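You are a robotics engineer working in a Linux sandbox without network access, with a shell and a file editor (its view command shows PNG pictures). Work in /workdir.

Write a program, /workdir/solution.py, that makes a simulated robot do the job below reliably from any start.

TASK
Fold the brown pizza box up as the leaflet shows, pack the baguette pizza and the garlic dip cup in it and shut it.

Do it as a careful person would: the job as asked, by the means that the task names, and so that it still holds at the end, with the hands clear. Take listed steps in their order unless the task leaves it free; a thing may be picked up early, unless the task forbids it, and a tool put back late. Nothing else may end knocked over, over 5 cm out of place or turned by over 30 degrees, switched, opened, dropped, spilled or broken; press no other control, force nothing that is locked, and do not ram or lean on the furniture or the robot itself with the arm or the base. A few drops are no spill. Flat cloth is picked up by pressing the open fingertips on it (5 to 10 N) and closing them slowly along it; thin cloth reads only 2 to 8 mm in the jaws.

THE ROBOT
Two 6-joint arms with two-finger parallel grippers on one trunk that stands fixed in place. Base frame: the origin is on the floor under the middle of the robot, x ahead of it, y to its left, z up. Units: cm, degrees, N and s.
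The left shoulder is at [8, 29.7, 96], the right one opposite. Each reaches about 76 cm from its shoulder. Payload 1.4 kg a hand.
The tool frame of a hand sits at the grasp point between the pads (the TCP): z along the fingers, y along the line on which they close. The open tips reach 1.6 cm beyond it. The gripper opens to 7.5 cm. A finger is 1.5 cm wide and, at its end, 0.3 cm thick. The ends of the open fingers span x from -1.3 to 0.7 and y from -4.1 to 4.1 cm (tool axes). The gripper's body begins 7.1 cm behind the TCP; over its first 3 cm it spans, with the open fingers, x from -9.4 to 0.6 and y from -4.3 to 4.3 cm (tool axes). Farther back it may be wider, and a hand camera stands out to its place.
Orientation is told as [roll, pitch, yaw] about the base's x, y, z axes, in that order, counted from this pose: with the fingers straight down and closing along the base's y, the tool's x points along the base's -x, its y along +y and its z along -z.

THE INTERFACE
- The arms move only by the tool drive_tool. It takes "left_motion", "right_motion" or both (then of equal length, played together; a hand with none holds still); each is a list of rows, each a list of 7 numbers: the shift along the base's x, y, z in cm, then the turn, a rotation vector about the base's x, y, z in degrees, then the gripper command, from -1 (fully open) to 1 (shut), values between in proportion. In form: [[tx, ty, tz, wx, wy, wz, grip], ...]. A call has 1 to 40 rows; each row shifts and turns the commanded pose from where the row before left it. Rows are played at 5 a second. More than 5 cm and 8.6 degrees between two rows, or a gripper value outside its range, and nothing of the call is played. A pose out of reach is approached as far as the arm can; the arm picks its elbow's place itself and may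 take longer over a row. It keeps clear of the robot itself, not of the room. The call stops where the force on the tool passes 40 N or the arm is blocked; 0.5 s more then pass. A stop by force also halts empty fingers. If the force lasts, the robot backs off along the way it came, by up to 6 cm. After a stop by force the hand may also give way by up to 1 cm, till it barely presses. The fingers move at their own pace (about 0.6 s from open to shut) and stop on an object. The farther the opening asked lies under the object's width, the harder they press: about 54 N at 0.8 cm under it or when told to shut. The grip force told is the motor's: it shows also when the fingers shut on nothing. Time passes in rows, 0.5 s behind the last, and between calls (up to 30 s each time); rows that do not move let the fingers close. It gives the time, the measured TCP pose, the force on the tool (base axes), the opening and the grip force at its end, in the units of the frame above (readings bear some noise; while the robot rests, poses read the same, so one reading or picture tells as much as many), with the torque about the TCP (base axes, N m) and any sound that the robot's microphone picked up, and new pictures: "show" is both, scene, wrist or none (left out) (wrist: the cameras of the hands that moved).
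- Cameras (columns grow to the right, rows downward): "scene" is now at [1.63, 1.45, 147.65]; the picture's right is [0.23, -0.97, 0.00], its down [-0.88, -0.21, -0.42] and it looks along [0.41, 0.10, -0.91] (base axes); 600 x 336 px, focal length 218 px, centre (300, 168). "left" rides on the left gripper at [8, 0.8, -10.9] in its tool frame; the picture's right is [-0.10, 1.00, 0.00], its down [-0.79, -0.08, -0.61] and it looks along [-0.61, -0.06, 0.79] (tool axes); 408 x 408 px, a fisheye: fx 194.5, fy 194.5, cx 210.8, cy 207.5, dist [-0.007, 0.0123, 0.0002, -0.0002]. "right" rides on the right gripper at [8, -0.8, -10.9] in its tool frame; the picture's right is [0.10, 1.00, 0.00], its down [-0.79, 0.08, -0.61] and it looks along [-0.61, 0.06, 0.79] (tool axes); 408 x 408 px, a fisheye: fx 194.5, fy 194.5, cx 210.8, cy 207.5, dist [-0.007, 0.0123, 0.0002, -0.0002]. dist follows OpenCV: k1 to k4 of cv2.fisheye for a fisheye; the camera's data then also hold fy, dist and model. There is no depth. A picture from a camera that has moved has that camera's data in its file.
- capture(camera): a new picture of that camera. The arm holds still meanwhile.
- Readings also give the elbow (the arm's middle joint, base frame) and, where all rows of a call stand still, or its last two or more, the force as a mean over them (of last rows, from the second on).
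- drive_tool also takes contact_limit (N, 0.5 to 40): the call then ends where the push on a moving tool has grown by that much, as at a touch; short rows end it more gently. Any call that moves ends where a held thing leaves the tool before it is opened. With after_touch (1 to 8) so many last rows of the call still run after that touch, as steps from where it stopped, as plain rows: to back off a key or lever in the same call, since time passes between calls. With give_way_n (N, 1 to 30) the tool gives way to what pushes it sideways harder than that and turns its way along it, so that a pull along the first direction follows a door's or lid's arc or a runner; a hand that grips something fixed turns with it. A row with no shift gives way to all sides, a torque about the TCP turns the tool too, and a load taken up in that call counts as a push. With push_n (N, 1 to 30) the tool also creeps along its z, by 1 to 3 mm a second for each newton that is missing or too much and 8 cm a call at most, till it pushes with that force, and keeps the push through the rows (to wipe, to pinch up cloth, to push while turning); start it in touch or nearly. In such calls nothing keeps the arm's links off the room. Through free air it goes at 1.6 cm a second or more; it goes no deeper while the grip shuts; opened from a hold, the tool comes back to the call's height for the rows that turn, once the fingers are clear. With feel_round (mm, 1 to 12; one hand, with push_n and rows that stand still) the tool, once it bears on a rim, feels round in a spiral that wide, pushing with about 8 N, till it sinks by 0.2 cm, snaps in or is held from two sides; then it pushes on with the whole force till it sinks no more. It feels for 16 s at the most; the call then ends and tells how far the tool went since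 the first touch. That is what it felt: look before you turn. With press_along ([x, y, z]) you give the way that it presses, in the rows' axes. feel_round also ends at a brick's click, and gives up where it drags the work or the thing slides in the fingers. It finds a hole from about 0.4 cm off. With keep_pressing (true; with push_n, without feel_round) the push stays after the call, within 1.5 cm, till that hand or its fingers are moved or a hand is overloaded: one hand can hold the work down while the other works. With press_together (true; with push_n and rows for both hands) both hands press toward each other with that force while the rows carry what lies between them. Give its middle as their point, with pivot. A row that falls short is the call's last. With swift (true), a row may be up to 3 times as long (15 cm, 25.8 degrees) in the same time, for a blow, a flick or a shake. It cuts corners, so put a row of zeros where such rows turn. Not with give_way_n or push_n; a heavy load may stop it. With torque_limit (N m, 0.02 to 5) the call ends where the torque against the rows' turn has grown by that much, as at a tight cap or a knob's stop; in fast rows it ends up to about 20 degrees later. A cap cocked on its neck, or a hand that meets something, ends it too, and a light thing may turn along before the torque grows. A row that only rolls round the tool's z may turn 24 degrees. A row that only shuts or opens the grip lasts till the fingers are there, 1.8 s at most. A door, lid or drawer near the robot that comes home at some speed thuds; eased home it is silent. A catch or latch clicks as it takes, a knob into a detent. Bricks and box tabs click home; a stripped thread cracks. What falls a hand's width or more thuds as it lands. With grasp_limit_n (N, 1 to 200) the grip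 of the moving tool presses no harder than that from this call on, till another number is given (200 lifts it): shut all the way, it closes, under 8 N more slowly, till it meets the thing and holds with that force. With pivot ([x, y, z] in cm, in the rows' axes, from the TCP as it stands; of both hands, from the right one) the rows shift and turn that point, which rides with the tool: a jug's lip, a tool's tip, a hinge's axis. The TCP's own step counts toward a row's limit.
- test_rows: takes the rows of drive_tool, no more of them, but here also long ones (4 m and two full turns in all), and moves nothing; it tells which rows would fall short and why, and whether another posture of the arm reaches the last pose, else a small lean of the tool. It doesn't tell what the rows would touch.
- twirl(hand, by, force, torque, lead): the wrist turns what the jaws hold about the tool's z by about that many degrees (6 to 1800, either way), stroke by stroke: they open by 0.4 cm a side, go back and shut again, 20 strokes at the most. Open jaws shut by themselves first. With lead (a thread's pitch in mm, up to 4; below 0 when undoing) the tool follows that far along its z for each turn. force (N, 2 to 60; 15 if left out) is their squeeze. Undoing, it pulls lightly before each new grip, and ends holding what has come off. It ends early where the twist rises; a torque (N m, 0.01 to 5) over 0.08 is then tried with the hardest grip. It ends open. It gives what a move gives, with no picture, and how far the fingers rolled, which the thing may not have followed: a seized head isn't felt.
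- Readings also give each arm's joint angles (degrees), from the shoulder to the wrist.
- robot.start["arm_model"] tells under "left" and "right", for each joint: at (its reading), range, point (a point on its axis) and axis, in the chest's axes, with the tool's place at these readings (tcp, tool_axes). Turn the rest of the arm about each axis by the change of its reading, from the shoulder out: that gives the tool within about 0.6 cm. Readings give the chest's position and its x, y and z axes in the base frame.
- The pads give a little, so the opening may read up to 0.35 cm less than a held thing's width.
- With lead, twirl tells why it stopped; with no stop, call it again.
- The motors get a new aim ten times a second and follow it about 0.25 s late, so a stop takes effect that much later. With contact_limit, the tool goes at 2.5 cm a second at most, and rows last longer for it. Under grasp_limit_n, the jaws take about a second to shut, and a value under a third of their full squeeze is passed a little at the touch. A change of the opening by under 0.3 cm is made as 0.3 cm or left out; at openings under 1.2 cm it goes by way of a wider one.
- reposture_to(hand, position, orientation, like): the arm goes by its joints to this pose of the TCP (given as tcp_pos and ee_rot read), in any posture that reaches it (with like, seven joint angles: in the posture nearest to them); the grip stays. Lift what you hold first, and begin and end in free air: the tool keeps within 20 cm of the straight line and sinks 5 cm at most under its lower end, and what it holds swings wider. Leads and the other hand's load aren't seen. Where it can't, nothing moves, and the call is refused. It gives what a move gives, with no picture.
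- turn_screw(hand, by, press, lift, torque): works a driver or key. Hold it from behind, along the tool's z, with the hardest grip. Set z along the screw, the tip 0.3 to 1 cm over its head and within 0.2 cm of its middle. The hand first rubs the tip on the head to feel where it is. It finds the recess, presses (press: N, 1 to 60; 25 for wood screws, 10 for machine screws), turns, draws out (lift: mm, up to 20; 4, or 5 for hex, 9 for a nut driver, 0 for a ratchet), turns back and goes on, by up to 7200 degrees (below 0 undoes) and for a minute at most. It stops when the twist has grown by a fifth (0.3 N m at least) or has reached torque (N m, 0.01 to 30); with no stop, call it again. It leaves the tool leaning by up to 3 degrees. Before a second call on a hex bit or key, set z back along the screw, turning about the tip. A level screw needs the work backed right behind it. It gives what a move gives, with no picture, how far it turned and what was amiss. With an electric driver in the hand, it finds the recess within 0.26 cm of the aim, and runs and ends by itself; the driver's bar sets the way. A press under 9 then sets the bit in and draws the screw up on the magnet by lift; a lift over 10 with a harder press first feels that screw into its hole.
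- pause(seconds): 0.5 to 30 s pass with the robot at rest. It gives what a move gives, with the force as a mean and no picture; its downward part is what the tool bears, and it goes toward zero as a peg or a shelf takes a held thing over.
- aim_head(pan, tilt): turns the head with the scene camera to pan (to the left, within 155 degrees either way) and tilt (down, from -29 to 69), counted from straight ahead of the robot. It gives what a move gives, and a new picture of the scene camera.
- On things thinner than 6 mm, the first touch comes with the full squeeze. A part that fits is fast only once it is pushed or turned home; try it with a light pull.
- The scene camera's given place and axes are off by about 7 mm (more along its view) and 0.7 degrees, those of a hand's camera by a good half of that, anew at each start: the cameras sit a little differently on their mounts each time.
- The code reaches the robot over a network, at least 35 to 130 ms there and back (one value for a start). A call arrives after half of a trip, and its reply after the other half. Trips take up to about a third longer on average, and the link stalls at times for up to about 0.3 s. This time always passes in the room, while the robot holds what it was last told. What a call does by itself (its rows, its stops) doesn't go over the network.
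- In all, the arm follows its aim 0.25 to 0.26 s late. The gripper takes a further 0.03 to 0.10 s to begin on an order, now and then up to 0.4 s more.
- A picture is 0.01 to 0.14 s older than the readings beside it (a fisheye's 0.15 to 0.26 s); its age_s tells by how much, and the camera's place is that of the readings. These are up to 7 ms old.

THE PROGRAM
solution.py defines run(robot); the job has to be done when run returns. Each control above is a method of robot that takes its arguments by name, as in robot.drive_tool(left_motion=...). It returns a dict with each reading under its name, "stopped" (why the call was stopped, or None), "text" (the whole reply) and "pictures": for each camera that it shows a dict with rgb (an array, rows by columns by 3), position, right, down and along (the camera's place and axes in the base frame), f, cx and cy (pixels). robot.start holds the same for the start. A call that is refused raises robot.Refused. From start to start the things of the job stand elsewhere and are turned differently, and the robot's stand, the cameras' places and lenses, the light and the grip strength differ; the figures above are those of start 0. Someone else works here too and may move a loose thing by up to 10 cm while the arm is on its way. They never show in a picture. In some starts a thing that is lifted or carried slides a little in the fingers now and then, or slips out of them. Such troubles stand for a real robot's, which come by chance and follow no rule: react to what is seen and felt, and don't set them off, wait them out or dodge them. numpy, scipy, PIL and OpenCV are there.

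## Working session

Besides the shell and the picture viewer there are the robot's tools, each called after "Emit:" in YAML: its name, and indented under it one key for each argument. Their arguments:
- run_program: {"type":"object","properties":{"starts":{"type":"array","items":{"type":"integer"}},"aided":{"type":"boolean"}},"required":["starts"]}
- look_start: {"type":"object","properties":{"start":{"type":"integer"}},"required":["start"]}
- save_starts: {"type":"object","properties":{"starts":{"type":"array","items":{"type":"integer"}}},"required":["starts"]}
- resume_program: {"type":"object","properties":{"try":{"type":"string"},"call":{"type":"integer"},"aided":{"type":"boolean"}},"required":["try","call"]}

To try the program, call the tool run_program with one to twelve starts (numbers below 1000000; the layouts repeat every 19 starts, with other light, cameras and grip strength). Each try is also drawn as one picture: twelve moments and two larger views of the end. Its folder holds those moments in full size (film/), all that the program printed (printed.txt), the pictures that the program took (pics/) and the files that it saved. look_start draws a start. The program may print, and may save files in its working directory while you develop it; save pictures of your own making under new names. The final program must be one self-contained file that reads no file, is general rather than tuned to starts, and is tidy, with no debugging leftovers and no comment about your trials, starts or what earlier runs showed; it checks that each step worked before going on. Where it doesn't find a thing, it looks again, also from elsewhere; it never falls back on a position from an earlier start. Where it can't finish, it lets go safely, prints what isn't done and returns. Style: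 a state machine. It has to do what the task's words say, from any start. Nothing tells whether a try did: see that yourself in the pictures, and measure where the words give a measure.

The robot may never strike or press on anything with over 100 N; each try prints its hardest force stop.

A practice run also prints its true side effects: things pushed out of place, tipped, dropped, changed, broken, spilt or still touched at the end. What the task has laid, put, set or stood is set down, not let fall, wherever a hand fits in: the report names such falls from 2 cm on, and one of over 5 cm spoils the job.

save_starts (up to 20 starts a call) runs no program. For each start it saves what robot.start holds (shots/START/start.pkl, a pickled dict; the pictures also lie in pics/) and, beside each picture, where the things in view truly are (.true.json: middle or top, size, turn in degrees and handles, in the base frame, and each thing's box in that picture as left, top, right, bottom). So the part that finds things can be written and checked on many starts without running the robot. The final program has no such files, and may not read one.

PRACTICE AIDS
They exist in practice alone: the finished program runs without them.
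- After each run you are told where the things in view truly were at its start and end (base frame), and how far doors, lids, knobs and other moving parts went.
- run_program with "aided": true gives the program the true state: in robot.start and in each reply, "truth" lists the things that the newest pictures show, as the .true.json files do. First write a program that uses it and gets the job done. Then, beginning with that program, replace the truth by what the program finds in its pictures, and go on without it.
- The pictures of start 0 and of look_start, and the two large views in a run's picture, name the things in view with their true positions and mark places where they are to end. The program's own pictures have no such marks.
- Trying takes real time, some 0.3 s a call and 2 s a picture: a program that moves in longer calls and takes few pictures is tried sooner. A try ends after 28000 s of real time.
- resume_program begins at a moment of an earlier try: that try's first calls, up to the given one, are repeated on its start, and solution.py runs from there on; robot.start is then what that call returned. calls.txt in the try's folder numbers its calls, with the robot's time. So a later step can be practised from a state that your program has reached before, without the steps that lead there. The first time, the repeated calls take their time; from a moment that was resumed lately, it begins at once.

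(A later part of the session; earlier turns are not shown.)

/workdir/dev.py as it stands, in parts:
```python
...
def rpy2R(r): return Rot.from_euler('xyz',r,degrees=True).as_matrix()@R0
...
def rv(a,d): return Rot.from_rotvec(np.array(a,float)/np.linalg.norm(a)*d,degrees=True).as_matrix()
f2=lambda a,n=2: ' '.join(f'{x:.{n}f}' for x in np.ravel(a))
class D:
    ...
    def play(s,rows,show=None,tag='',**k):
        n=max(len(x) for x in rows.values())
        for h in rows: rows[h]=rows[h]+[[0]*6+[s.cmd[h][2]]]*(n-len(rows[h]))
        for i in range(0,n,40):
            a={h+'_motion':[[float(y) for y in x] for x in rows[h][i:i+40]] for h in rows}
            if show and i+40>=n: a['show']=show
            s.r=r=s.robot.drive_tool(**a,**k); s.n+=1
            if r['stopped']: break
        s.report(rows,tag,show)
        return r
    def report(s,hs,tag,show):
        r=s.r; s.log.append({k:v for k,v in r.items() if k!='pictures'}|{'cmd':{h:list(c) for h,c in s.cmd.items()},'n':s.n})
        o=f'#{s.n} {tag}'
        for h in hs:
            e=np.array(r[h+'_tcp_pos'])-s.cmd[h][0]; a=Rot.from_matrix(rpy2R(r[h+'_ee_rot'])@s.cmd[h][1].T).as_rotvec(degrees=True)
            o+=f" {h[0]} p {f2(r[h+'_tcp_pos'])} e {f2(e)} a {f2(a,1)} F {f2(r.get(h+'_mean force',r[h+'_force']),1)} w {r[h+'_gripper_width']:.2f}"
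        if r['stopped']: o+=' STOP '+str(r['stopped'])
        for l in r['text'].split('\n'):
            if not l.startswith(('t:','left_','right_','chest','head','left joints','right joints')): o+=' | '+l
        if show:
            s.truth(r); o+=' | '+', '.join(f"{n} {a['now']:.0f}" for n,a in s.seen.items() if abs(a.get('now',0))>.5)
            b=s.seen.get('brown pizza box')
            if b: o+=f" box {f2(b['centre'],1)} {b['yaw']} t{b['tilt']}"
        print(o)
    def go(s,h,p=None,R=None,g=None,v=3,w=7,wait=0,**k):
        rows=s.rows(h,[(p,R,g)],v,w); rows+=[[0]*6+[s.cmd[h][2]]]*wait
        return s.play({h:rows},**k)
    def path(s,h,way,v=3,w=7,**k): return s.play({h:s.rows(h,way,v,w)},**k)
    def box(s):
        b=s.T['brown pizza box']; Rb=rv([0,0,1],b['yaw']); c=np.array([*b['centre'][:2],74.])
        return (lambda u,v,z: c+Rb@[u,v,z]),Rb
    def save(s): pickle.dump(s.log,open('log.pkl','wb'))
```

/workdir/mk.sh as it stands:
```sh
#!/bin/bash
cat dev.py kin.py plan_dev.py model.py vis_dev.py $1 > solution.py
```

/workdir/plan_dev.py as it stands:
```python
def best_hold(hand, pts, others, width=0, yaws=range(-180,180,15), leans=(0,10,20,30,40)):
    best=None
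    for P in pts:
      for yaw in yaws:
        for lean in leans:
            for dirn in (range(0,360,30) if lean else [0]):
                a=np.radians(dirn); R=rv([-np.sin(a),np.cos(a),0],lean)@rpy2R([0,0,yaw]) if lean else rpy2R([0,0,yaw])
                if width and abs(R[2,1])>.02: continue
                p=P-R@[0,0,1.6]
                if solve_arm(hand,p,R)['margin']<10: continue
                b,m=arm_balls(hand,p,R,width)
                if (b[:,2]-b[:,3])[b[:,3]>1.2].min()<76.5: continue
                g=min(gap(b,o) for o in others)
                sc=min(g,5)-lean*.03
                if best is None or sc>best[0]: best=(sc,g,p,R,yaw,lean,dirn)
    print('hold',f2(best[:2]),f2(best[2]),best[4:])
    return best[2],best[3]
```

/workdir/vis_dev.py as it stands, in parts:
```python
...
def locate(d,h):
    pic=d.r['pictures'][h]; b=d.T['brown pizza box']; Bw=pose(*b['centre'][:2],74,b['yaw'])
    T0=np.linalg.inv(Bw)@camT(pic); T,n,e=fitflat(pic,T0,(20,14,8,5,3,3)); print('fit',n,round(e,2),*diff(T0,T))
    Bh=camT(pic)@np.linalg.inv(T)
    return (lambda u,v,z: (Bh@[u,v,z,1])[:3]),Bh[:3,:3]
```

Emit:
run_program:
  starts: [9]
  aided: true

```text
start 9: the program ran to its end; ended at 72 s after 30 calls; force stops 0; side effects: pizza box is still touched; picture: runs/014_start9/film.png
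truly, at the start (base frame, cm): brown pizza box middle [43.5, 11.6, 74.1], turned -3.0 degrees; baguette pizza middle [38.4, -13.2, 75.3], turned -17.0 degrees; brown pizza box inside top [43.5, 11.7, 74.3], turned -3.0 degrees; garlic dip cup middle [60.5, -10.7, 75.4], turned 27.0 degrees; brown pizza box left front ear middle [31.8, 0.2, 74.1], turned to -0.0 degrees (shut 90.0, open 0.0); brown pizza box inner wall middle [42.8, -5.1, 74.1], turned to 0.0 degrees (shut 90.0, open 0.0); brown pizza box wall top middle [42.9, -2.6, 74.1], turned to 0.0 degrees (shut 90.0, open 0.0); brown pizza box left side middle [32.3, 12.1, 74.1], turned to 0.0 degrees (shut 90.0, open 0.0); brown pizza box front wall middle [43.0, -0.1, 74.1], turned to -0.0 degrees (shut 90.0, open 0.0); brown pizza box left back ear middle [32.9, 23.7, 74.1], turned to 0.0 degrees (shut 90.0, open 0.0); brown pizza box back wall middle [44.1, 23.3, 74.1], turned to -0.0 degrees (shut 90.0, open 0.0); brown pizza box left lid wing middle [34.4, 35.2, 74.1], turned to 0.0 degrees (shut 90.0, open 0.0); brown pizza box right front ear middle [54.2, -0.9, 74.1], turned to -0.0 degrees (shut 90.0, open 0.0); brown pizza box lid middle [44.6, 34.5, 74.1], turned to 0.0 degrees (shut 90.0, open 0.0); brown pizza box right side middle [54.7, 11.0, 74.1], turned to 0.0 degrees (shut 90.0, open 0.0); brown pizza box right back ear middle [55.3, 22.7, 74.1], turned to 0.0 degrees (shut 90.0, open 0.0)
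truly, at the end (base frame, cm): brown pizza box middle [39.1, 11.5, 74.1], turned -1.0 degrees; baguette pizza middle [38.4, -13.2, 75.3], turned -17.0 degrees; brown pizza box inside top [39.1, 11.7, 74.3], turned -1.0 degrees; garlic dip cup middle [60.5, -10.7, 75.4], turned 27.0 degrees; brown pizza box back wall middle [39.3, 23.2, 74.1], turned to 0.0 degrees (shut 90.0, open 0.0); brown pizza box left front ear middle [27.7, -0.2, 74.2], turned to 0.0 degrees (shut 90.0, open 0.0); brown pizza box right back ear middle [50.5, 23.0, 74.2], turned to 0.0 degrees (shut 90.0, open 0.0); brown pizza box right side middle [50.3, 11.3, 74.2], turned to 0.0 degrees (shut 90.0, open 0.0); brown pizza box left back ear middle [28.1, 23.4, 74.2], turned to 0.1 degrees (shut 90.0, open 0.0); brown pizza box left side middle [27.9, 11.7, 74.2], turned to 0.0 degrees (shut 90.0, open 0.0); brown pizza box front wall middle [38.9, -0.2, 74.2], turned to 0.0 degrees (shut 90.0, open 0.0); brown pizza box lid middle [39.5, 34.4, 74.1], turned to -0.0 degrees (shut 90.0, open 0.0); brown pizza box wall top middle [38.8, -2.7, 74.2], turned to -0.0 degrees (shut 90.0, open 0.0); brown pizza box inner wall middle [38.8, -5.1, 74.2], turned to -0.0 degrees (shut 90.0, open 0.0); brown pizza box right lid wing middle [49.8, 34.5, 74.2], turned to 0.0 degrees (shut 90.0, open 0.0); brown pizza box left lid wing middle [29.3, 34.9, 74.2], turned to 0.0 degrees (shut 90.0, open 0.0)
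truly, parts that move: brown pizza box left front ear turns from 90 (shut) to 0 (open) degrees: -0 at the start, -0 to -0 on the way, 0 at the end; brown pizza box inner wall turns from 90 (shut) to 0 (open) degrees: 0 at the start, 0 to 0 on the way, -0 at the end; brown pizza box wall top turns from 90 (shut) to 0 (open) degrees: 0 at the start, 0 to 0 on the way, -0 at the end; brown pizza box left side turns from 90 (shut) to 0 (open) degrees: 0 at the start, 0 to 0 on the way, 0 at the end; brown pizza box front wall turns from 90 (shut) to 0 (open) degrees: -0 at the start, -0 to -0 on the way, 0 at the end; brown pizza box left back ear turns from 90 (shut) to 0 (open) degrees: 0 at the start, 0 to 0.1 on the way, 0.1 at the end; brown pizza box back wall turns from 90 (shut) to 0 (open) degrees: -0 at the start, -0 to -0 on the way, 0 at the end; brown pizza box left lid wing turns from 90 (shut) to 0 (open) degrees: 0 at the start, 0 to 0 on the way, 0 at the end
 t0
fit 160 0.14 [ 0.92 -0.43  0.08] [-1.1  1.4 -1.1]
m 34 #11  r p 24.82 1.81 83.67 e 4.00 -7.02 8.53 a 4.9 14.2 -23.2 F -0.3 -0.1 1.3 w 0.00 | right hand out of reach, approached as far as the arm can: row 1 (row 1: the arm would meet the robot's body; short by 2.4 cm and 1.0 degrees)
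m 31 #12  r p 25.04 1.91 83.63 e 2.69 -6.95 9.95 a 5.4 14.0 -23.1 F -0.9 -0.7 3.5 w 0.00 | right hand out of reach, approached as far as the arm can: row 1 (row 1: the arm would meet the robot's body; short by 1.7 cm and 0.0 degrees)
m 30 #13  r p 27.34 1.63 83.30 e 2.79 -7.24 9.57 a 4.5 13.9 -23.2 F -0.4 -0.7 -0.5 w 0.00 |  box 38.8 11.7 74.1 -1.0 t0
m 32 #14 -12 0 r p 27.50 1.63 84.55 e 2.68 -7.21 9.31 a 4.5 13.9 -23.2 F -0.5 0.2 -1.1 w 0.00 |  box 38.8 11.7 74.1 -1.0 t0
m 33 #15 -11.6 1 r p 27.95 1.45 85.49 e 2.76 -7.37 9.25 a 4.5 13.9 -23.3 F -0.3 0.0 -1.0 w 0.00 |  box 38.8 11.7 74.1 -1.0 t0
m 35 #16 -11 2 r p 28.57 1.48 86.50 e 2.80 -7.32 9.24 a 4.3 14.0 -23.2 F -0.3 0.1 -1.2 w 0.00 |  box 38.9 11.6 74.1 -1.0 t0
m 35 #17 -10 2.6 r p 29.52 1.56 87.16 e 2.77 -7.23 9.28 a 4.3 14.0 -23.2 F -0.4 -0.1 -1.2 w 0.00 |  box 38.9 11.6 74.1 -1.0 t0
m 36 #18 -9 2.8 r p 30.45 1.51 87.43 e 2.70 -7.28 9.32 a 4.4 14.0 -23.2 F -0.5 -0.6 -0.0 w 0.00 |  box 38.9 11.6 74.1 -1.0 t0
m 34 #19 FREE r p 26.59 1.80 85.90 e 2.80 -7.02 9.69 a 4.7 14.2 -22.9 F 0.1 0.3 0.1 w 0.00 |  box 38.9 11.6 74.1 -1.0 t0
m 35 #20  r p 29.40 1.56 87.22 e 2.65 -7.23 9.34 a 4.3 14.0 -23.2 F -0.2 0.1 -2.4 w 0.00
m 35 #21 -8 r p 31.39 1.70 87.63 e 2.64 -7.09 9.70 a 4.7 13.9 -23.2 F -0.7 -0.7 -0.1 w 0.00 |  box 38.9 11.6 74.1 -1.0 t0
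m 35 #22 FREE r p 26.65 1.73 86.56 e 2.88 -7.07 9.35 a 4.5 14.2 -22.9 F 0.2 0.6 -0.4 w 0.00 |  box 38.9 11.6 74.1 -1.0 t0
m 35 #23  r p 29.41 1.70 87.37 e 2.66 -7.09 9.49 a 4.6 13.9 -23.2 F -0.1 0.1 0.7 w 0.00
m 35 #24 -6.5 r p 33.06 1.68 87.54 e 2.81 -7.12 9.57 a 4.6 13.9 -23.2 F -0.7 -1.4 0.3 w 0.00 |  box 38.9 11.6 74.1 -1.0 t0
m 35 #25 FREE r p 26.62 1.82 86.52 e 2.85 -6.98 9.31 a 4.6 14.1 -22.9 F 0.6 1.0 -0.3 w 0.00 |  box 39.0 11.6 74.1 -1.0 t0
m 35 #26  r p 29.49 1.64 87.34 e 2.74 -7.15 9.46 a 4.5 13.9 -23.2 F 0.5 -0.2 0.4 w 0.00
m 36 #27 -5 r p 34.47 1.71 87.43 e 2.72 -7.09 9.43 a 4.6 14.0 -23.2 F -1.0 -1.3 0.3 w 0.00 |  box 39.0 11.6 74.1 -1.0 t0
m 35 #28 FREE r p 26.56 1.81 86.45 e 2.79 -6.99 9.24 a 4.4 14.1 -22.9 F 0.7 1.4 -1.0 w 0.00 |  box 39.0 11.6 74.1 -1.0 t0
#30  r p 26.53 1.79 86.46 e 2.76 -7.01 9.25 a 4.4 14.1 -22.9 F 0.2 0.5 -0.5 w 0.00 |  box 39.1 11.5 74.1 -1.0 t0
```

```bash
cd /workdir && head -22 $(ls -d runs/* | tail -1)/printed.txt | cut -c1-200
```

```text
#1  r p 24.97 -24.97 95.04 e -0.03 0.03 0.04 a -0.3 -0.1 0.2 F 1.0 0.5 -0.3 w 0.00
#2  l p 44.08 19.13 78.64 e 0.19 -0.01 0.14 a 0.1 -0.3 0.1 F -0.5 -0.4 -0.1 w 7.50 |  box 43.5 11.6 74.1 -3.0 t0
fit 126 0.19 [0.34 0.1  0.38] [1.9 4.9 1.6]
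#3  l p 43.97 18.95 76.51 e -0.07 0.22 0.10 a 0.4 0.5 0.2 F -0.2 -0.0 3.1 w 7.48
#4  l p 44.20 18.80 76.18 e -0.09 0.18 2.75 a 0.3 0.3 0.4 F -7.3 2.2 15.7 w 7.44 |  box 43.8 11.5 74.1 -3.0 t0
#5 drag l p 43.32 18.60 77.25 e 5.98 -0.57 4.42 a -1.7 -12.1 0.7 F 1.4 3.8 21.4 w 7.46 |  box 43.8 11.5 74.1 -3.0 t0
#6 drag l p 41.90 18.40 78.13 e 11.02 -1.29 5.86 a -2.6 -24.2 0.4 F 3.6 3.3 19.8 w 7.39 |  box 43.8 11.5 74.1 -3.0 t0
#7  l p 31.81 19.88 77.28 e 0.15 0.10 -0.07 a 0.3 -0.1 -0.4 F 0.2 -0.1 -0.6 w 7.50 |  box 38.7 11.7 74.1 -1.0 t0
fit 133 0.17 [0.66 0.42 0.37] [2.2 5.4 1.8]
#8  l p 39.49 17.45 77.53 e 0.06 0.14 0.24 a 0.1 -0.2 -0.1 F -1.8 0.4 0.3 w 7.50
#9  l p 39.65 17.41 76.16 e -0.15 0.27 2.85 a 0.5 0.8 0.4 F -6.7 2.3 22.4 w 7.48 |  box 38.8 11.7 74.1 -1.0 t0
m 41 #10  r p 24.82 1.82 83.67 e 0.09 -6.22 2.82 a 5.9 12.5 -22.3 F 0.2 0.0 0.3 w 0.00 | right hand out of reach, approached as far as the arm can: row 17 (row 17: the arm would meet the robot's body;
fit 160 0.14 [ 0.92 -0.43  0.08] [-1.1  1.4 -1.1]
m 34 #11  r p 24.82 1.81 83.67 e 4.00 -7.02 8.53 a 4.9 14.2 -23.2 F -0.3 -0.1 1.3 w 0.00 | right hand out of reach, approached as far as the arm can: row 1 (row 1: the arm would meet the robot's body;
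m 31 #12  r p 25.04 1.91 83.63 e 2.69 -6.95 9.95 a 5.4 14.0 -23.1 F -0.9 -0.7 3.5 w 0.00 | right hand out of reach, approached as far as the arm can: row 1 (row 1: the arm would meet the robot's body;
m 30 #13  r p 27.34 1.63 83.30 e 2.79 -7.24 9.57 a 4.5 13.9 -23.2 F -0.4 -0.7 -0.5 w 0.00 |  box 38.8 11.7 74.1 -1.0 t0
m 32 #14 -12 0 r p 27.50 1.63 84.55 e 2.68 -7.21 9.31 a 4.5 13.9 -23.2 F -0.5 0.2 -1.1 w 0.00 |  box 38.8 11.7 74.1 -1.0 t0
m 33 #15 -11.6 1 r p 27.95 1.45 85.49 e 2.76 -7.37 9.25 a 4.5 13.9 -23.3 F -0.3 0.0 -1.0 w 0.00 |  box 38.8 11.7 74.1 -1.0 t0
m 35 #16 -11 2 r p 28.57 1.48 86.50 e 2.80 -7.32 9.24 a 4.3 14.0 -23.2 F -0.3 0.1 -1.2 w 0.00 |  box 38.9 11.6 74.1 -1.0 t0
m 35 #17 -10 2.6 r p 29.52 1.56 87.16 e 2.77 -7.23 9.28 a 4.3 14.0 -23.2 F -0.4 -0.1 -1.2 w 0.00 |  box 38.9 11.6 74.1 -1.0 t0
m 36 #18 -9 2.8 r p 30.45 1.51 87.43 e 2.70 -7.28 9.32 a 4.4 14.0 -23.2 F -0.5 -0.6 -0.0 w 0.00 |  box 38.9 11.6 74.1 -1.0 t0
m 34 #19 FREE r p 26.59 1.80 85.90 e 2.80 -7.02 9.69 a 4.7 14.2 -22.9 F 0.1 0.3 0.1 w 0.00 |  box 38.9 11.6 74.1 -1.0 t0
```

```bash
cd /workdir
cat > e8.py <<'EOF'
def G(w): return float(np.clip(1-2*w/7.5,-1,1))
def run(robot):
    d=D(robot); B,Rb=d.box(); h='left'
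    d.go('right',[25,-30,95],rpy2R([0,0,0]),-1)
    def P(a,z,t,w,U=-10.7,g=None):
        R=Rb@rv([1,0,0],-t)@rpy2R([0,0,0])
        return B(U,-a,z)-R@[0,w/2,1.6],R,G(w) if g is None else g
    def info(): print('   grip',d.r['left_grasp_force'],d.r['left_ft_torque'])
    def ear(): return d.T['left front ear']['now']
    d.go(h,*P(7.6,3,0,7.5),wait=3,show='wrist')
    for var in 'BA':
        B,Rb=locate(d,h)
        d.go(h,*P(8.4,1.5,-2.5,6.8),wait=3,show='wrist')
        B,Rb=locate(d,h)
        d.go(h,*P(8.4,-2.,-2.5,6.8),v=.5)
        d.go(h,*P(8.6,-2,-2,6.1)); info()
        if var=='B':
            d.go(h,*P(8.8,-2,-1,5.6),show='wrist'); info(); g=None
        else:
            g=1; d.go(h,*P(8.6,-2,-1,6.1,g=1),show='wrist',grasp_limit_n=5); info()
        for t in (8,18,30,45):
            d.go(h,*P(8.8,-1.5,t,5.6,g=g),v=2,w=4,show='wrist',tag=f'T {var} {t}'); info()
        d.go(h,None,g=-1,show='wrist',tag='FREE')
        if ear()>4: break
        d.go(h,*P(7.6,3,0,7.5),wait=3,show='wrist')
    else:
        d.save(); return
    d.go(h,*P(7.8,-.5,0,7.5),wait=1,show='wrist')
    for t,w in ((0,2.),(20,2.),(35,2.),(50,2.)):
        d.go(h,*P(7.8,-.5,0,w),wait=1)
        d.go(h,*P(7.8,-.5,t,w),wait=1,show='wrist',tag=f'FOLD {t}')
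        d.go(h,*P(7.8,-.5,0,6),wait=1,show='wrist',tag='FREE')
    robot.pause(seconds=20); d.n+=1
    d.go(h,*P(7.6,8,0,6),wait=3,show='wrist')
    d.save()
EOF
./mk.sh e8.py
```

```text
(no output)
```

Emit:
run_program:
  starts: [9]
  aided: true

```text
start 9: the program ran to its end; ended at 74 s after 36 calls; force stops 0; side effects: none; picture: runs/015_start9/film.png
truly, at the start (base frame, cm): brown pizza box middle [43.5, 11.6, 74.1], turned -3.0 degrees; baguette pizza middle [38.4, -13.2, 75.3], turned -17.0 degrees; brown pizza box inside top [43.5, 11.7, 74.3], turned -3.0 degrees; garlic dip cup middle [60.5, -10.7, 75.4], turned 27.0 degrees; brown pizza box left front ear middle [31.8, 0.2, 74.1], turned to -0.0 degrees (shut 90.0, open 0.0); brown pizza box inner wall middle [42.8, -5.1, 74.1], turned to 0.0 degrees (shut 90.0, open 0.0); brown pizza box wall top middle [42.9, -2.6, 74.1], turned to 0.0 degrees (shut 90.0, open 0.0); brown pizza box left side middle [32.3, 12.1, 74.1], turned to 0.0 degrees (shut 90.0, open 0.0); brown pizza box front wall middle [43.0, -0.1, 74.1], turned to -0.0 degrees (shut 90.0, open 0.0); brown pizza box left back ear middle [32.9, 23.7, 74.1], turned to 0.0 degrees (shut 90.0, open 0.0); brown pizza box back wall middle [44.1, 23.3, 74.1], turned to -0.0 degrees (shut 90.0, open 0.0); brown pizza box left lid wing middle [34.4, 35.2, 74.1], turned to 0.0 degrees (shut 90.0, open 0.0); brown pizza box right front ear middle [54.2, -0.9, 74.1], turned to -0.0 degrees (shut 90.0, open 0.0); brown pizza box lid middle [44.6, 34.5, 74.1], turned to 0.0 degrees (shut 90.0, open 0.0); brown pizza box right side middle [54.7, 11.0, 74.1], turned to 0.0 degrees (shut 90.0, open 0.0); brown pizza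 box right back ear middle [55.3, 22.7, 74.1], turned to 0.0 degrees (shut 90.0, open 0.0)
truly, at the end (base frame, cm): brown pizza box middle [43.7, 9.8, 74.2], turned 0.0 degrees; baguette pizza middle [38.4, -13.3, 75.3], turned -16.0 degrees; brown pizza box inside top [43.7, 10.0, 74.3], turned 0.0 degrees; garlic dip cup middle [60.5, -10.7, 75.4], turned 27.0 degrees; brown pizza box left front ear middle [32.6, -1.0, 76.4], turned to 55.0 degrees (shut 90.0, open 0.0); brown pizza box left side middle [32.5, 9.7, 74.2], turned to -0.0 degrees (shut 90.0, open 0.0); brown pizza box front wall middle [43.8, -1.9, 74.2], turned to 0.1 degrees (shut 90.0, open 0.0); brown pizza box wall top middle [43.9, -4.4, 74.2], turned to -0.0 degrees (shut 90.0, open 0.0); brown pizza box inner wall middle [43.9, -6.8, 74.2], turned to -0.0 degrees (shut 90.0, open 0.0); brown pizza box right front ear middle [55.0, -2.0, 74.2], turned to 0.0 degrees (shut 90.0, open 0.0); brown pizza box left back ear middle [32.4, 21.4, 74.2], turned to 0.3 degrees (shut 90.0, open 0.0); brown pizza box right side middle [54.9, 9.9, 74.2], turned to 0.0 degrees (shut 90.0, open 0.0); brown pizza box back wall middle [43.6, 21.5, 74.2], turned to -0.0 degrees (shut 90.0, open 0.0); brown pizza box right back ear middle [54.8, 21.6, 74.2], turned to 0.3 degrees (shut 90.0, open 0.0); brown pizza box left lid wing middle [33.3, 33.0, 74.2], turned to 0.0 degrees (shut 90.0, open 0.0); brown pizza box lid middle [43.5, 32.7, 74.1], turned to 0.0 degrees (shut 90.0, open 0.0)
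truly, parts that move: brown pizza box left front ear turns from 90 (shut) to 0 (open) degrees: -0 at the start, -0 to 112.4 on the way, 55 at the end; brown pizza box inner wall turns from 90 (shut) to 0 (open) degrees: 0 at the start, 0 to 0 on the way, -0 at the end; brown pizza box wall top turns from 90 (shut) to 0 (open) degrees: 0 at the start, 0 to 0 on the way, -0 at the end; brown pizza box left side turns from 90 (shut) to 0 (open) degrees: 0 at the start, 0 to 0 on the way, -0 at the end; brown pizza box front wall turns from 90 (shut) to 0 (open) degrees: -0 at the start, -0 to 0.1 on the way, 0.1 at the end; brown pizza box left back ear turns from 90 (shut) to 0 (open) degrees: 0 at the start, 0 to 0.3 on the way, 0.3 at the end; brown pizza box back wall turns from 90 (shut) to 0 (open) degrees: -0 at the start, -0 to 0.3 on the way, -0 at the end; brown pizza box left lid wing turns from 90 (shut) to 0 (open) degrees: 0 at the start, 0 to 0 on the way, 0 at the end
31.74 -2.92 77.30 e 0.15 -0.04 2.50 a -0.7 0.6 0.3 F 0.2 2.6 13.2 w 5.19 | left front ear 21 box 43.5 10.0 74.2 -1.0 t0
   grip 8.3 [0.5, 0.03, -0.04]
#19 T A 30 l p 31.93 -2.94 77.94 e 0.32 -0.63 2.78 a -3.1 1.0 0.1 F 0.6 3.1 11.8 w 5.15 | left front ear 35 box 43.5 9.2 74.2 0.0 t0
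   grip 5.0 [0.42, 0.02, 0.04]
#20 T A 45 l p 31.97 -2.43 78.37 e 0.32 -0.91 2.94 a -5.1 0.4 -1.2 F 0.4 3.3 9.6 w 5.10 | left front ear 52 box 43.6 8.4 74.2 0.0 t0
   grip 3.7 [0.28, 0.01, 0.06]
#21 FREE l p 31.94 -2.85 79.15 e 0.29 -1.33 3.72 a -7.2 0.9 -2.5 F -0.9 2.7 11.7 w 7.44 | left front ear 22 box 43.6 8.3 74.2 0.0 t0
#22  l p 31.92 -5.13 76.65 e 0.38 -1.69 1.60 a -4.0 -0.9 -0.1 F -0.2 -0.2 4.9 w 7.48 | left front ear 20 box 43.7 9.1 74.2 0.0 t0
#23  l p 32.25 -2.55 76.60 e 0.52 -1.84 1.74 a -4.4 -0.9 -0.0 F 2.0 -3.9 5.7 w 5.92
#24 FOLD 0 l p 32.28 -2.51 76.61 e 0.55 -1.80 1.75 a -4.3 -1.1 -0.1 F -0.6 -1.7 5.4 w 5.13 | left front ear 21 box 44.0 10.5 74.2 -2.0 t0
#25 FREE l p 32.18 -2.64 76.33 e 0.59 0.06 1.33 a -0.4 -0.7 -0.0 F 1.2 0.5 5.4 w 6.03 | left front ear 19 box 44.0 10.5 74.2 -2.0 t0
#26  l p 32.41 -2.32 76.57 e 0.68 -1.61 1.71 a -3.4 -1.7 0.1 F 1.6 -2.9 5.4 w 5.15
#27 FOLD 20 l p 32.46 -1.32 77.63 e 0.70 -1.23 2.57 a -3.6 -1.0 -0.4 F 0.4 -0.1 7.2 w 4.84 | left front ear 45 box 44.0 10.7 74.2 -2.0 t0
#28 FREE l p 32.20 -2.94 76.35 e 0.61 -0.24 1.35 a -1.1 -1.3 -0.1 F 0.1 1.1 4.9 w 6.03 | left front ear 22 box 44.0 10.7 74.2 -2.0 t0
#29  l p 32.37 -2.40 76.60 e 0.64 -1.69 1.74 a -3.3 -1.7 -0.2 F 0.1 -2.1 4.6 w 5.06
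#30 FOLD 35 l p 32.42 -0.75 78.17 e 0.63 -1.16 3.10 a -5.3 0.4 -0.3 F 0.5 2.0 10.1 w 4.55 | left front ear 64 box 43.7 10.5 74.2 0.0 t0
#31 FREE l p 32.23 -3.49 76.51 e 0.64 -0.79 1.51 a -2.6 -1.8 -0.1 F 0.0 -0.2 4.8 w 6.05 | left front ear 30 box 43.7 10.4 74.2 1.0 t0
#32  l p 32.38 -2.56 76.60 e 0.65 -1.85 1.74 a -4.4 -1.7 0.0 F 1.8 -3.2 5.9 w 4.93
#33 FOLD 50 l p 32.44 -0.14 77.54 e 0.61 -1.02 2.60 a 5.6 -1.0 0.2 F -0.1 -0.5 -0.1 w 2.00 STOP stopped in row 7 (left hand): the held thing left the tool; the commanded pose is now the measured one | stopped in row 7 (left hand): the held thing left the tool; the commanded pose is now the measured one | left front ear 112 box 43.6 9.4 74.2 1.0 t0
#34 FREE l p 32.16 -3.76 77.57 e 0.57 -1.06 2.57 a 6.0 -1.1 -0.6 F -1.0 1.0 0.9 w 6.01 | left front ear 55 box 43.7 9.8 74.2 0.0 t0
#36  l p 31.73 -2.95 85.82 e 0.44 -1.06 2.36 a 6.3 -0.8 -0.5 F 0.4 -0.6 -0.3 w 6.01 | left front ear 55 box 43.7 9.8 74.2 0.0 t0
```

```bash
cd /workdir && sed -n 5,22p $(ls -d runs/* | tail -1)/printed.txt | cut -c1-170
```

```text
fit 110 0.14 [1.27 1.32 0.51] [3.9 2.5 1.7]
#4  l p 31.18 -1.89 75.95 e -0.21 0.31 2.56 a 0.2 0.4 -0.3 F -1.4 4.0 11.9 w 6.75
#5  l p 31.25 -2.10 75.96 e -0.15 -0.06 2.53 a 0.1 0.3 -0.4 F -0.8 2.2 11.0 w 6.09
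   grip 1.9 [0.19, -0.01, -0.01]
#6  l p 31.34 -1.91 75.99 e -0.06 0.05 2.51 a 0.8 0.0 -0.2 F 0.5 -0.6 12.7 w 5.61 |  box 43.5 11.4 74.2 -3.0 t0
   grip 1.5 [0.44, 0.01, -0.01]
#7 T B 8 l p 31.40 -1.59 76.67 e 0.01 0.03 2.29 a 0.1 0.4 -0.1 F -0.2 0.9 11.3 w 5.59 | left front ear 1 box 43.5 11.4 74.2 -3.0 t0
   grip 0.0 [0.46, 0.01, 0.02]
#8 T B 18 l p 31.55 -1.05 77.26 e 0.15 0.16 2.49 a -0.2 0.8 0.3 F -0.7 4.7 14.0 w 5.59 | left front ear 1 box 43.5 11.4 74.2 -3.0 t0
   grip 0.1 [0.53, 0.01, 0.06]
#9 T B 30 l p 31.83 -0.87 77.85 e 0.40 -0.23 2.72 a -2.2 1.9 0.7 F -0.7 4.9 13.1 w 5.57 | left front ear 1 box 43.5 10.8 74.2 -2.0 t0
   grip 0.1 [0.45, 0.04, 0.08]
#10 T B 45 l p 31.87 -0.69 78.29 e 0.38 -0.85 2.89 a -5.0 0.8 -0.9 F -1.3 5.3 10.6 w 5.54 | left front ear 1 box 43.6 9.6 74.2 -1.0 t0
   grip 0.1 [0.25, 0.03, 0.02]
#11 FREE l p 31.83 -1.05 79.05 e 0.34 -1.21 3.65 a -7.4 1.0 -1.7 F -0.7 3.5 12.6 w 7.41 | left front ear 1 box 43.6 9.6 74.2 -1.0 t0
#12  l p 31.06 -1.30 78.70 e -0.17 0.02 0.21 a -0.1 0.1 -0.3 F -0.8 1.1 0.5 w 7.50 | left front ear 1 box 43.6 10.2 74.2 -2.0 t0
fit 109 0.12 [1.33 1.23 0.37] [4.  2.5 1.7]
#13  l p 31.47 -3.61 77.36 e -0.02 -0.00 0.14 a -0.5 0.1 -0.3 F -1.3 1.1 0.2 w 6.80 | left front ear 1 box 43.6 10.2 74.2 -2.0 t0
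```

```bash
cd /workdir && sed -n 23,30p $(ls -d runs/* | tail -1)/printed.txt | cut -c1-170
python3 - <<'EOF'
s=open('/workdir/dev.py').read()
s=s.replace("""        s.report(rows,tag,show)
        return r""","""        s.report(rows,tag,show)
        for h in rows:
            if r['stopped'] or h+' hand out of reach' in r['text']: s.cmd[h][:2]=np.array(r[h+'_tcp_pos']),rpy2R(r[h+'_ee_rot'])
        return r""")
s=s.replace("""o+=f" {h[0]} p {f2(r[h+'_tcp_pos'])} e {f2(e)} a {f2(a,1)} F {f2(r.get(h+'_mean force',r[h+'_force']),1)} w {r[h+'_gripper_width']:.2f}\"""","""o+=f" {h[0]} e {f2(e,1)} a {f2(a,0)} F {f2(r[h+'_force'],0)} w {r[h+'_gripper_width']:.2f} g {r[h+'_grasp_force']:.0f}\"""")
s=s.replace("if r['stopped']: o+=' STOP '+str(r['stopped'])\n        ","")
s=s.replace("'right joints'))","'right joints','stops so'))").replace("o+=' | '+l\n","o+=' | '+l[:150]\n").replace("get('now',0))>.5","get('now',0))>1.5")
s=s.replace("{f2(b['centre'],1)} {b['yaw']} t{b['tilt']}","{f2(b['centre'][:2],1)} {b['yaw']:.0f}")
s+='''
def G(w): return float(np.clip(1-2*w/7.5,-1,1))
'''
open('/workdir/dev.py','w').write(s)
EOF
cat > e10.py <<'EOF'
def run(robot):
    d=D(robot); B,Rb=d.box(); h='left'
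    d.go('right',[25,-25,95],rpy2R([0,0,0]),1)
    def P(u,z,t,w,V=0,s=-1,g=None):
        R=Rb@rv([0,1,0],-s*t)@rpy2R([0,0,-90]); k=np.sign((Rb.T@R)[0,1])
        return B(s*u,V,z)-R@[0,-s*k*w/2,1.6],R,G(w) if g is None else g
    d.go(h,*P(8.3,3,0,5.8),wait=3,show='wrist')
    for lim in (5,7.5):
        B,Rb=locate(d,h)
        d.go(h,*P(8.3,1.5,-3.5,5.8),wait=3,show='wrist')
        B,Rb=locate(d,h)
        d.go(h,*P(8.3,-1.8,-3.5,5.8),v=.5)
        d.go(h,*P(8.5,-1.8,-3.5,5.1))
        d.go(h,*P(8.7,-1.8,-3,4.6,g=1),wait=4,show='wrist',grasp_limit_n=lim)
        for t in (4,10,18,28,38):
            d.go(h,*P(9,-1.8,t,4.2,g=1),v=2,w=4,show='wrist',tag=f'T {t}')
        d.go(h,None,g=-1,show='wrist',tag='FREE',grasp_limit_n=200)
        d.go(h,*P(8.3,5,0,5.8),wait=3,show='wrist')
        if d.T['left side']['now']>5: break
    d.save()
EOF
./mk.sh e10.py
```

```text
fit 114 0.13 [1.39 1.34 0.44] [4.  2.4 1.8]
#14  l p 31.50 -3.82 75.99 e -0.09 0.06 2.56 a -0.5 0.5 -0.4 F -1.4 3.4 11.2 w 6.78
#15  l p 31.55 -3.78 76.01 e -0.05 -0.07 2.55 a 0.1 0.4 -0.3 F 0.6 -0.2 11.6 w 6.07
   grip 0.6 [0.45, 0.03, -0.04]
#16  l p 31.57 -3.63 76.03 e -0.02 0.05 2.52 a 0.5 0.2 -0.2 F -0.1 -0.1 10.8 w 5.50 | left front ear 1 box 43.6 10.0 74.2 -1.0 t0
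   grip 4.8 [0.4, 0.05, -0.02]
#17 T A 8 l p 31.62 -3.34 76.72 e 0.04 -0.05 2.31 a 0.1 0.1 -0.4 F 1.2 0.5 11.7 w 5.48 | left front ear 10 box 43.6 10.0 74.2 -1.0 t0
   grip 4.0 [0.49, 0.03, -0.06]
```

Emit:
run_program:
  starts: [9]
  aided: true

```text
start 9: the program ran to its end; ended at 37 s after 24 calls; force stops 0; side effects: none; picture: runs/016_start9/film.png
truly, at the start (base frame, cm): brown pizza box middle [43.5, 11.6, 74.1], turned -3.0 degrees; baguette pizza middle [38.4, -13.2, 75.3], turned -17.0 degrees; brown pizza box inside top [43.5, 11.7, 74.3], turned -3.0 degrees; garlic dip cup middle [60.5, -10.7, 75.4], turned 27.0 degrees; brown pizza box left front ear middle [31.8, 0.2, 74.1], turned to -0.0 degrees (shut 90.0, open 0.0); brown pizza box inner wall middle [42.8, -5.1, 74.1], turned to 0.0 degrees (shut 90.0, open 0.0); brown pizza box wall top middle [42.9, -2.6, 74.1], turned to 0.0 degrees (shut 90.0, open 0.0); brown pizza box left side middle [32.3, 12.1, 74.1], turned to 0.0 degrees (shut 90.0, open 0.0); brown pizza box front wall middle [43.0, -0.1, 74.1], turned to -0.0 degrees (shut 90.0, open 0.0); brown pizza box left back ear middle [32.9, 23.7, 74.1], turned to 0.0 degrees (shut 90.0, open 0.0); brown pizza box back wall middle [44.1, 23.3, 74.1], turned to -0.0 degrees (shut 90.0, open 0.0); brown pizza box left lid wing middle [34.4, 35.2, 74.1], turned to 0.0 degrees (shut 90.0, open 0.0); brown pizza box right front ear middle [54.2, -0.9, 74.1], turned to -0.0 degrees (shut 90.0, open 0.0); brown pizza box lid middle [44.6, 34.5, 74.1], turned to 0.0 degrees (shut 90.0, open 0.0); brown pizza box right side middle [54.7, 11.0, 74.1], turned to 0.0 degrees (shut 90.0, open 0.0); brown pizza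 box right back ear middle [55.3, 22.7, 74.1], turned to 0.0 degrees (shut 90.0, open 0.0)
truly, at the end (base frame, cm): brown pizza box middle [43.2, 11.8, 74.1], turned -3.0 degrees; baguette pizza middle [38.4, -13.2, 75.3], turned -17.0 degrees; brown pizza box inside top [43.2, 11.9, 74.3], turned -3.0 degrees; garlic dip cup middle [60.5, -10.7, 75.4], turned 27.0 degrees; brown pizza box left side middle [32.0, 12.4, 74.2], turned to 0.0 degrees (shut 90.0, open 0.0); brown pizza box left back ear middle [32.8, 24.1, 74.2], turned to 0.0 degrees (shut 90.0, open 0.0); brown pizza box left front ear middle [31.3, 0.5, 74.2], turned to 0.1 degrees (shut 90.0, open 0.0); brown pizza box back wall middle [43.9, 23.5, 74.1], turned to -0.0 degrees (shut 90.0, open 0.0); brown pizza box front wall middle [42.5, 0.0, 74.2], turned to 0.0 degrees (shut 90.0, open 0.0); brown pizza box wall top middle [42.4, -2.4, 74.2], turned to -0.0 degrees (shut 90.0, open 0.0); brown pizza box inner wall middle [42.2, -4.9, 74.2], turned to -0.0 degrees (shut 90.0, open 0.0); brown pizza box right side middle [54.4, 11.1, 74.1], turned to -0.0 degrees (shut 90.0, open 0.0); brown pizza box left lid wing middle [34.4, 35.5, 74.2], turned to 0.0 degrees (shut 90.0, open 0.0); brown pizza box lid middle [44.6, 34.6, 74.1], turned to 0.0 degrees (shut 90.0, open 0.0); brown pizza box right back ear middle [55.1, 22.7, 74.2], turned to 0.0 degrees (shut 90.0, open 0.0); brown pizza box right front ear middle [53.7, -0.8, 74.2], turned to 0.0 degrees (shut 90.0, open 0.0)
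truly, parts that move: brown pizza box left front ear turns from 90 (shut) to 0 (open) degrees: -0 at the start, -0 to 0.1 on the way, 0.1 at the end; brown pizza box inner wall turns from 90 (shut) to 0 (open) degrees: 0 at the start, 0 to 0 on the way, -0 at the end; brown pizza box wall top turns from 90 (shut) to 0 (open) degrees: 0 at the start, 0 to 0 on the way, -0 at the end; brown pizza box left side turns from 90 (shut) to 0 (open) degrees: 0 at the start, 0 to 6.7 on the way, 0 at the end; brown pizza box front wall turns from 90 (shut) to 0 (open) degrees: -0 at the start, -0 to -0 on the way, 0 at the end; brown pizza box left back ear turns from 90 (shut) to 0 (open) degrees: 0 at the start, 0 to 0 on the way, 0 at the end; brown pizza box back wall turns from 90 (shut) to 0 (open) degrees: -0 at the start, -0 to -0 on the way, -0 at the end; brown pizza box left lid wing turns from 90 (shut) to 0 (open) degrees: 0 at the start, 0 to 0 on the way, 0 at the end
#1  r e -0.0 0.0 0.0 a -0 -0 0 F 1 0 -0 w 0.00 g 39
#2  l e 0.1 -0.0 0.2 a -0 -0 0 F 1 0 1 w 5.81 g 0 |  box 43.5 11.6 -3
fit 108 0.2 [1.37 0.28 1.16] [4.3 4.  1.8]
#3  l e -0.0 0.2 0.0 a -0 0 0 F 0 0 0 w 5.81 g 0 |  box 43.5 11.6 -3
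fit 86 0.2 [0.77 0.89 0.35] [3.8 2.6 1.7]
#4  l e -0.2 0.5 1.9 a 1 0 0 F -3 1 16 w 5.81 g 0
#5  l e -0.3 0.4 2.0 a 1 0 0 F -3 2 13 w 5.15 g 2
#6  l e -0.1 0.5 1.9 a 2 -0 0 F -4 1 14 w 4.49 g 5 |  box 43.3 11.5 -3
#7 T 4 l e 0.0 0.5 1.8 a 2 -1 0 F -3 1 10 w 4.49 g 4 | left side 7 box 43.3 11.5 -3
#8 T 10 l e 0.7 0.3 1.5 a 1 -2 0 F 1 0 8 w 1.89 g 0 |  box 43.0 11.4 -3
#9 T 18 l e 0.7 0.2 0.9 a 1 -2 0 F -1 1 5 w 0.00 g 34 |  box 42.7 11.4 -4
#10 T 28 l e 0.1 0.1 0.4 a 0 -1 -0 F -1 0 1 w 0.00 g 34 |  box 42.4 11.2 -4
#11 T 38 l e -0.1 -0.0 0.1 a -0 -1 -0 F -1 1 1 w 0.00 g 34 |  box 42.4 11.2 -4
#12 FREE l e -1.9 0.2 2.1 a 3 4 2 F -3 0 10 w 7.37 g 0 |  box 42.8 11.4 -3
#13  l e -0.1 0.0 -0.1 a 0 0 -0 F 0 -1 -0 w 5.76 g 0 |  box 43.5 11.6 -3
fit 122 0.15 [0.83 0.64 0.56] [4.1 2.9 2.1]
#14  l e 0.1 -0.2 0.2 a -0 -0 -0 F 0 1 1 w 5.76 g 0 |  box 43.5 11.6 -3
fit 96 0.16 [0.96 0.73 0.62] [4.  3.1 1.9]
#15  l e 0.2 -0.1 2.4 a 0 -0 -0 F -2 0 18 w 5.76 g 0
#16  l e -0.2 -0.1 2.3 a 1 0 -0 F -2 -0 17 w 5.06 g 1
#17  l e -0.2 -0.1 2.2 a 1 -0 0 F -3 -1 18 w 4.33 g 8 |  box 43.4 11.6 -3
#18 T 4 l e -0.0 -0.1 2.0 a 1 -1 0 F -4 -2 13 w 4.31 g 6 | left side 6 box 43.4 11.6 -3
#19 T 10 l e 0.5 -0.2 1.8 a 1 -1 0 F 2 -0 11 w 2.90 g 0 |  box 43.3 11.6 -3
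#20 T 18 l e 0.7 -0.1 1.4 a 0 -2 -0 F -2 1 8 w 1.34 g 0 |  box 43.1 11.5 -3
#21 T 28 l e 0.4 -0.1 0.7 a 0 -2 -0 F -1 1 2 w 0.00 g 21 |  box 42.7 11.5 -4
#22 T 38 l e -0.1 0.1 0.2 a 0 -0 -0 F -3 1 1 w 0.00 g 22 |  box 42.6 11.5 -4
#23 FREE l e -2.2 0.4 2.4 a 3 5 2 F -4 1 8 w 7.41 g 0 |  box 42.9 11.6 -4
#24  l e -0.1 0.0 0.0 a 0 0 -0 F 0 -1 -0 w 5.81 g 0 |  box 43.2 11.8 -3
```

```bash
cd /workdir
cat > e11.py <<'EOF'
def run(robot):
    d=D(robot); B,Rb=d.box()
    def H(u,v,z,lean=20):
        R=Rb@rv([1,0,0],-lean)@rpy2R([0,0,-90]); return B(u,v,z)-R@[0,0,1.6],R,-1
    d.go('left',*H(0,7,6),wait=3,show='wrist',grasp_limit_n=200)
    B,Rb=locate(d,'left')
    d.go('left',*H(0,7,1),wait=2)
    d.go('left',*H(0,7,-2.5),v=.5,wait=1)
    B,Rb=d.box()
    def F(u,v,z,lean=15):
        R=Rb@rv([1,0,0],lean)@rpy2R([0,0,0]); return B(u,v,z)-R@[0,0,1.6],R,1
    d.go('right',*F(-11.2,-15,8),wait=3,show='wrist')
    B,Rb=locate(d,'right')
    d.go('right',*F(-11.2,-15,2.2),wait=2,show='wrist')
    for v,z,t in ((-8,2.2,0),(-8,2.2,15),(-6.8,2,0),(-6.3,.8,0),(-6.3,-.5,0),(-6.3,-.5,15)):
        d.path('right',[F(-11.2,-9.5,2.2),F(-11.2,max(v,-8),2.2),F(-11.2,v,z)],v=1)
        if t: robot.pause(seconds=t); d.n+=1
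        d.go('right',wait=1,show='wrist',tag=f'AT {v} {z} {t}')
        d.path('right',[F(-11.2,-8,2.2),F(-11.2,-13,2.2)],v=1.5,show='wrist',tag='FREE')
    d.save()
EOF
./mk.sh e11.py
```

```text
(no output)
```

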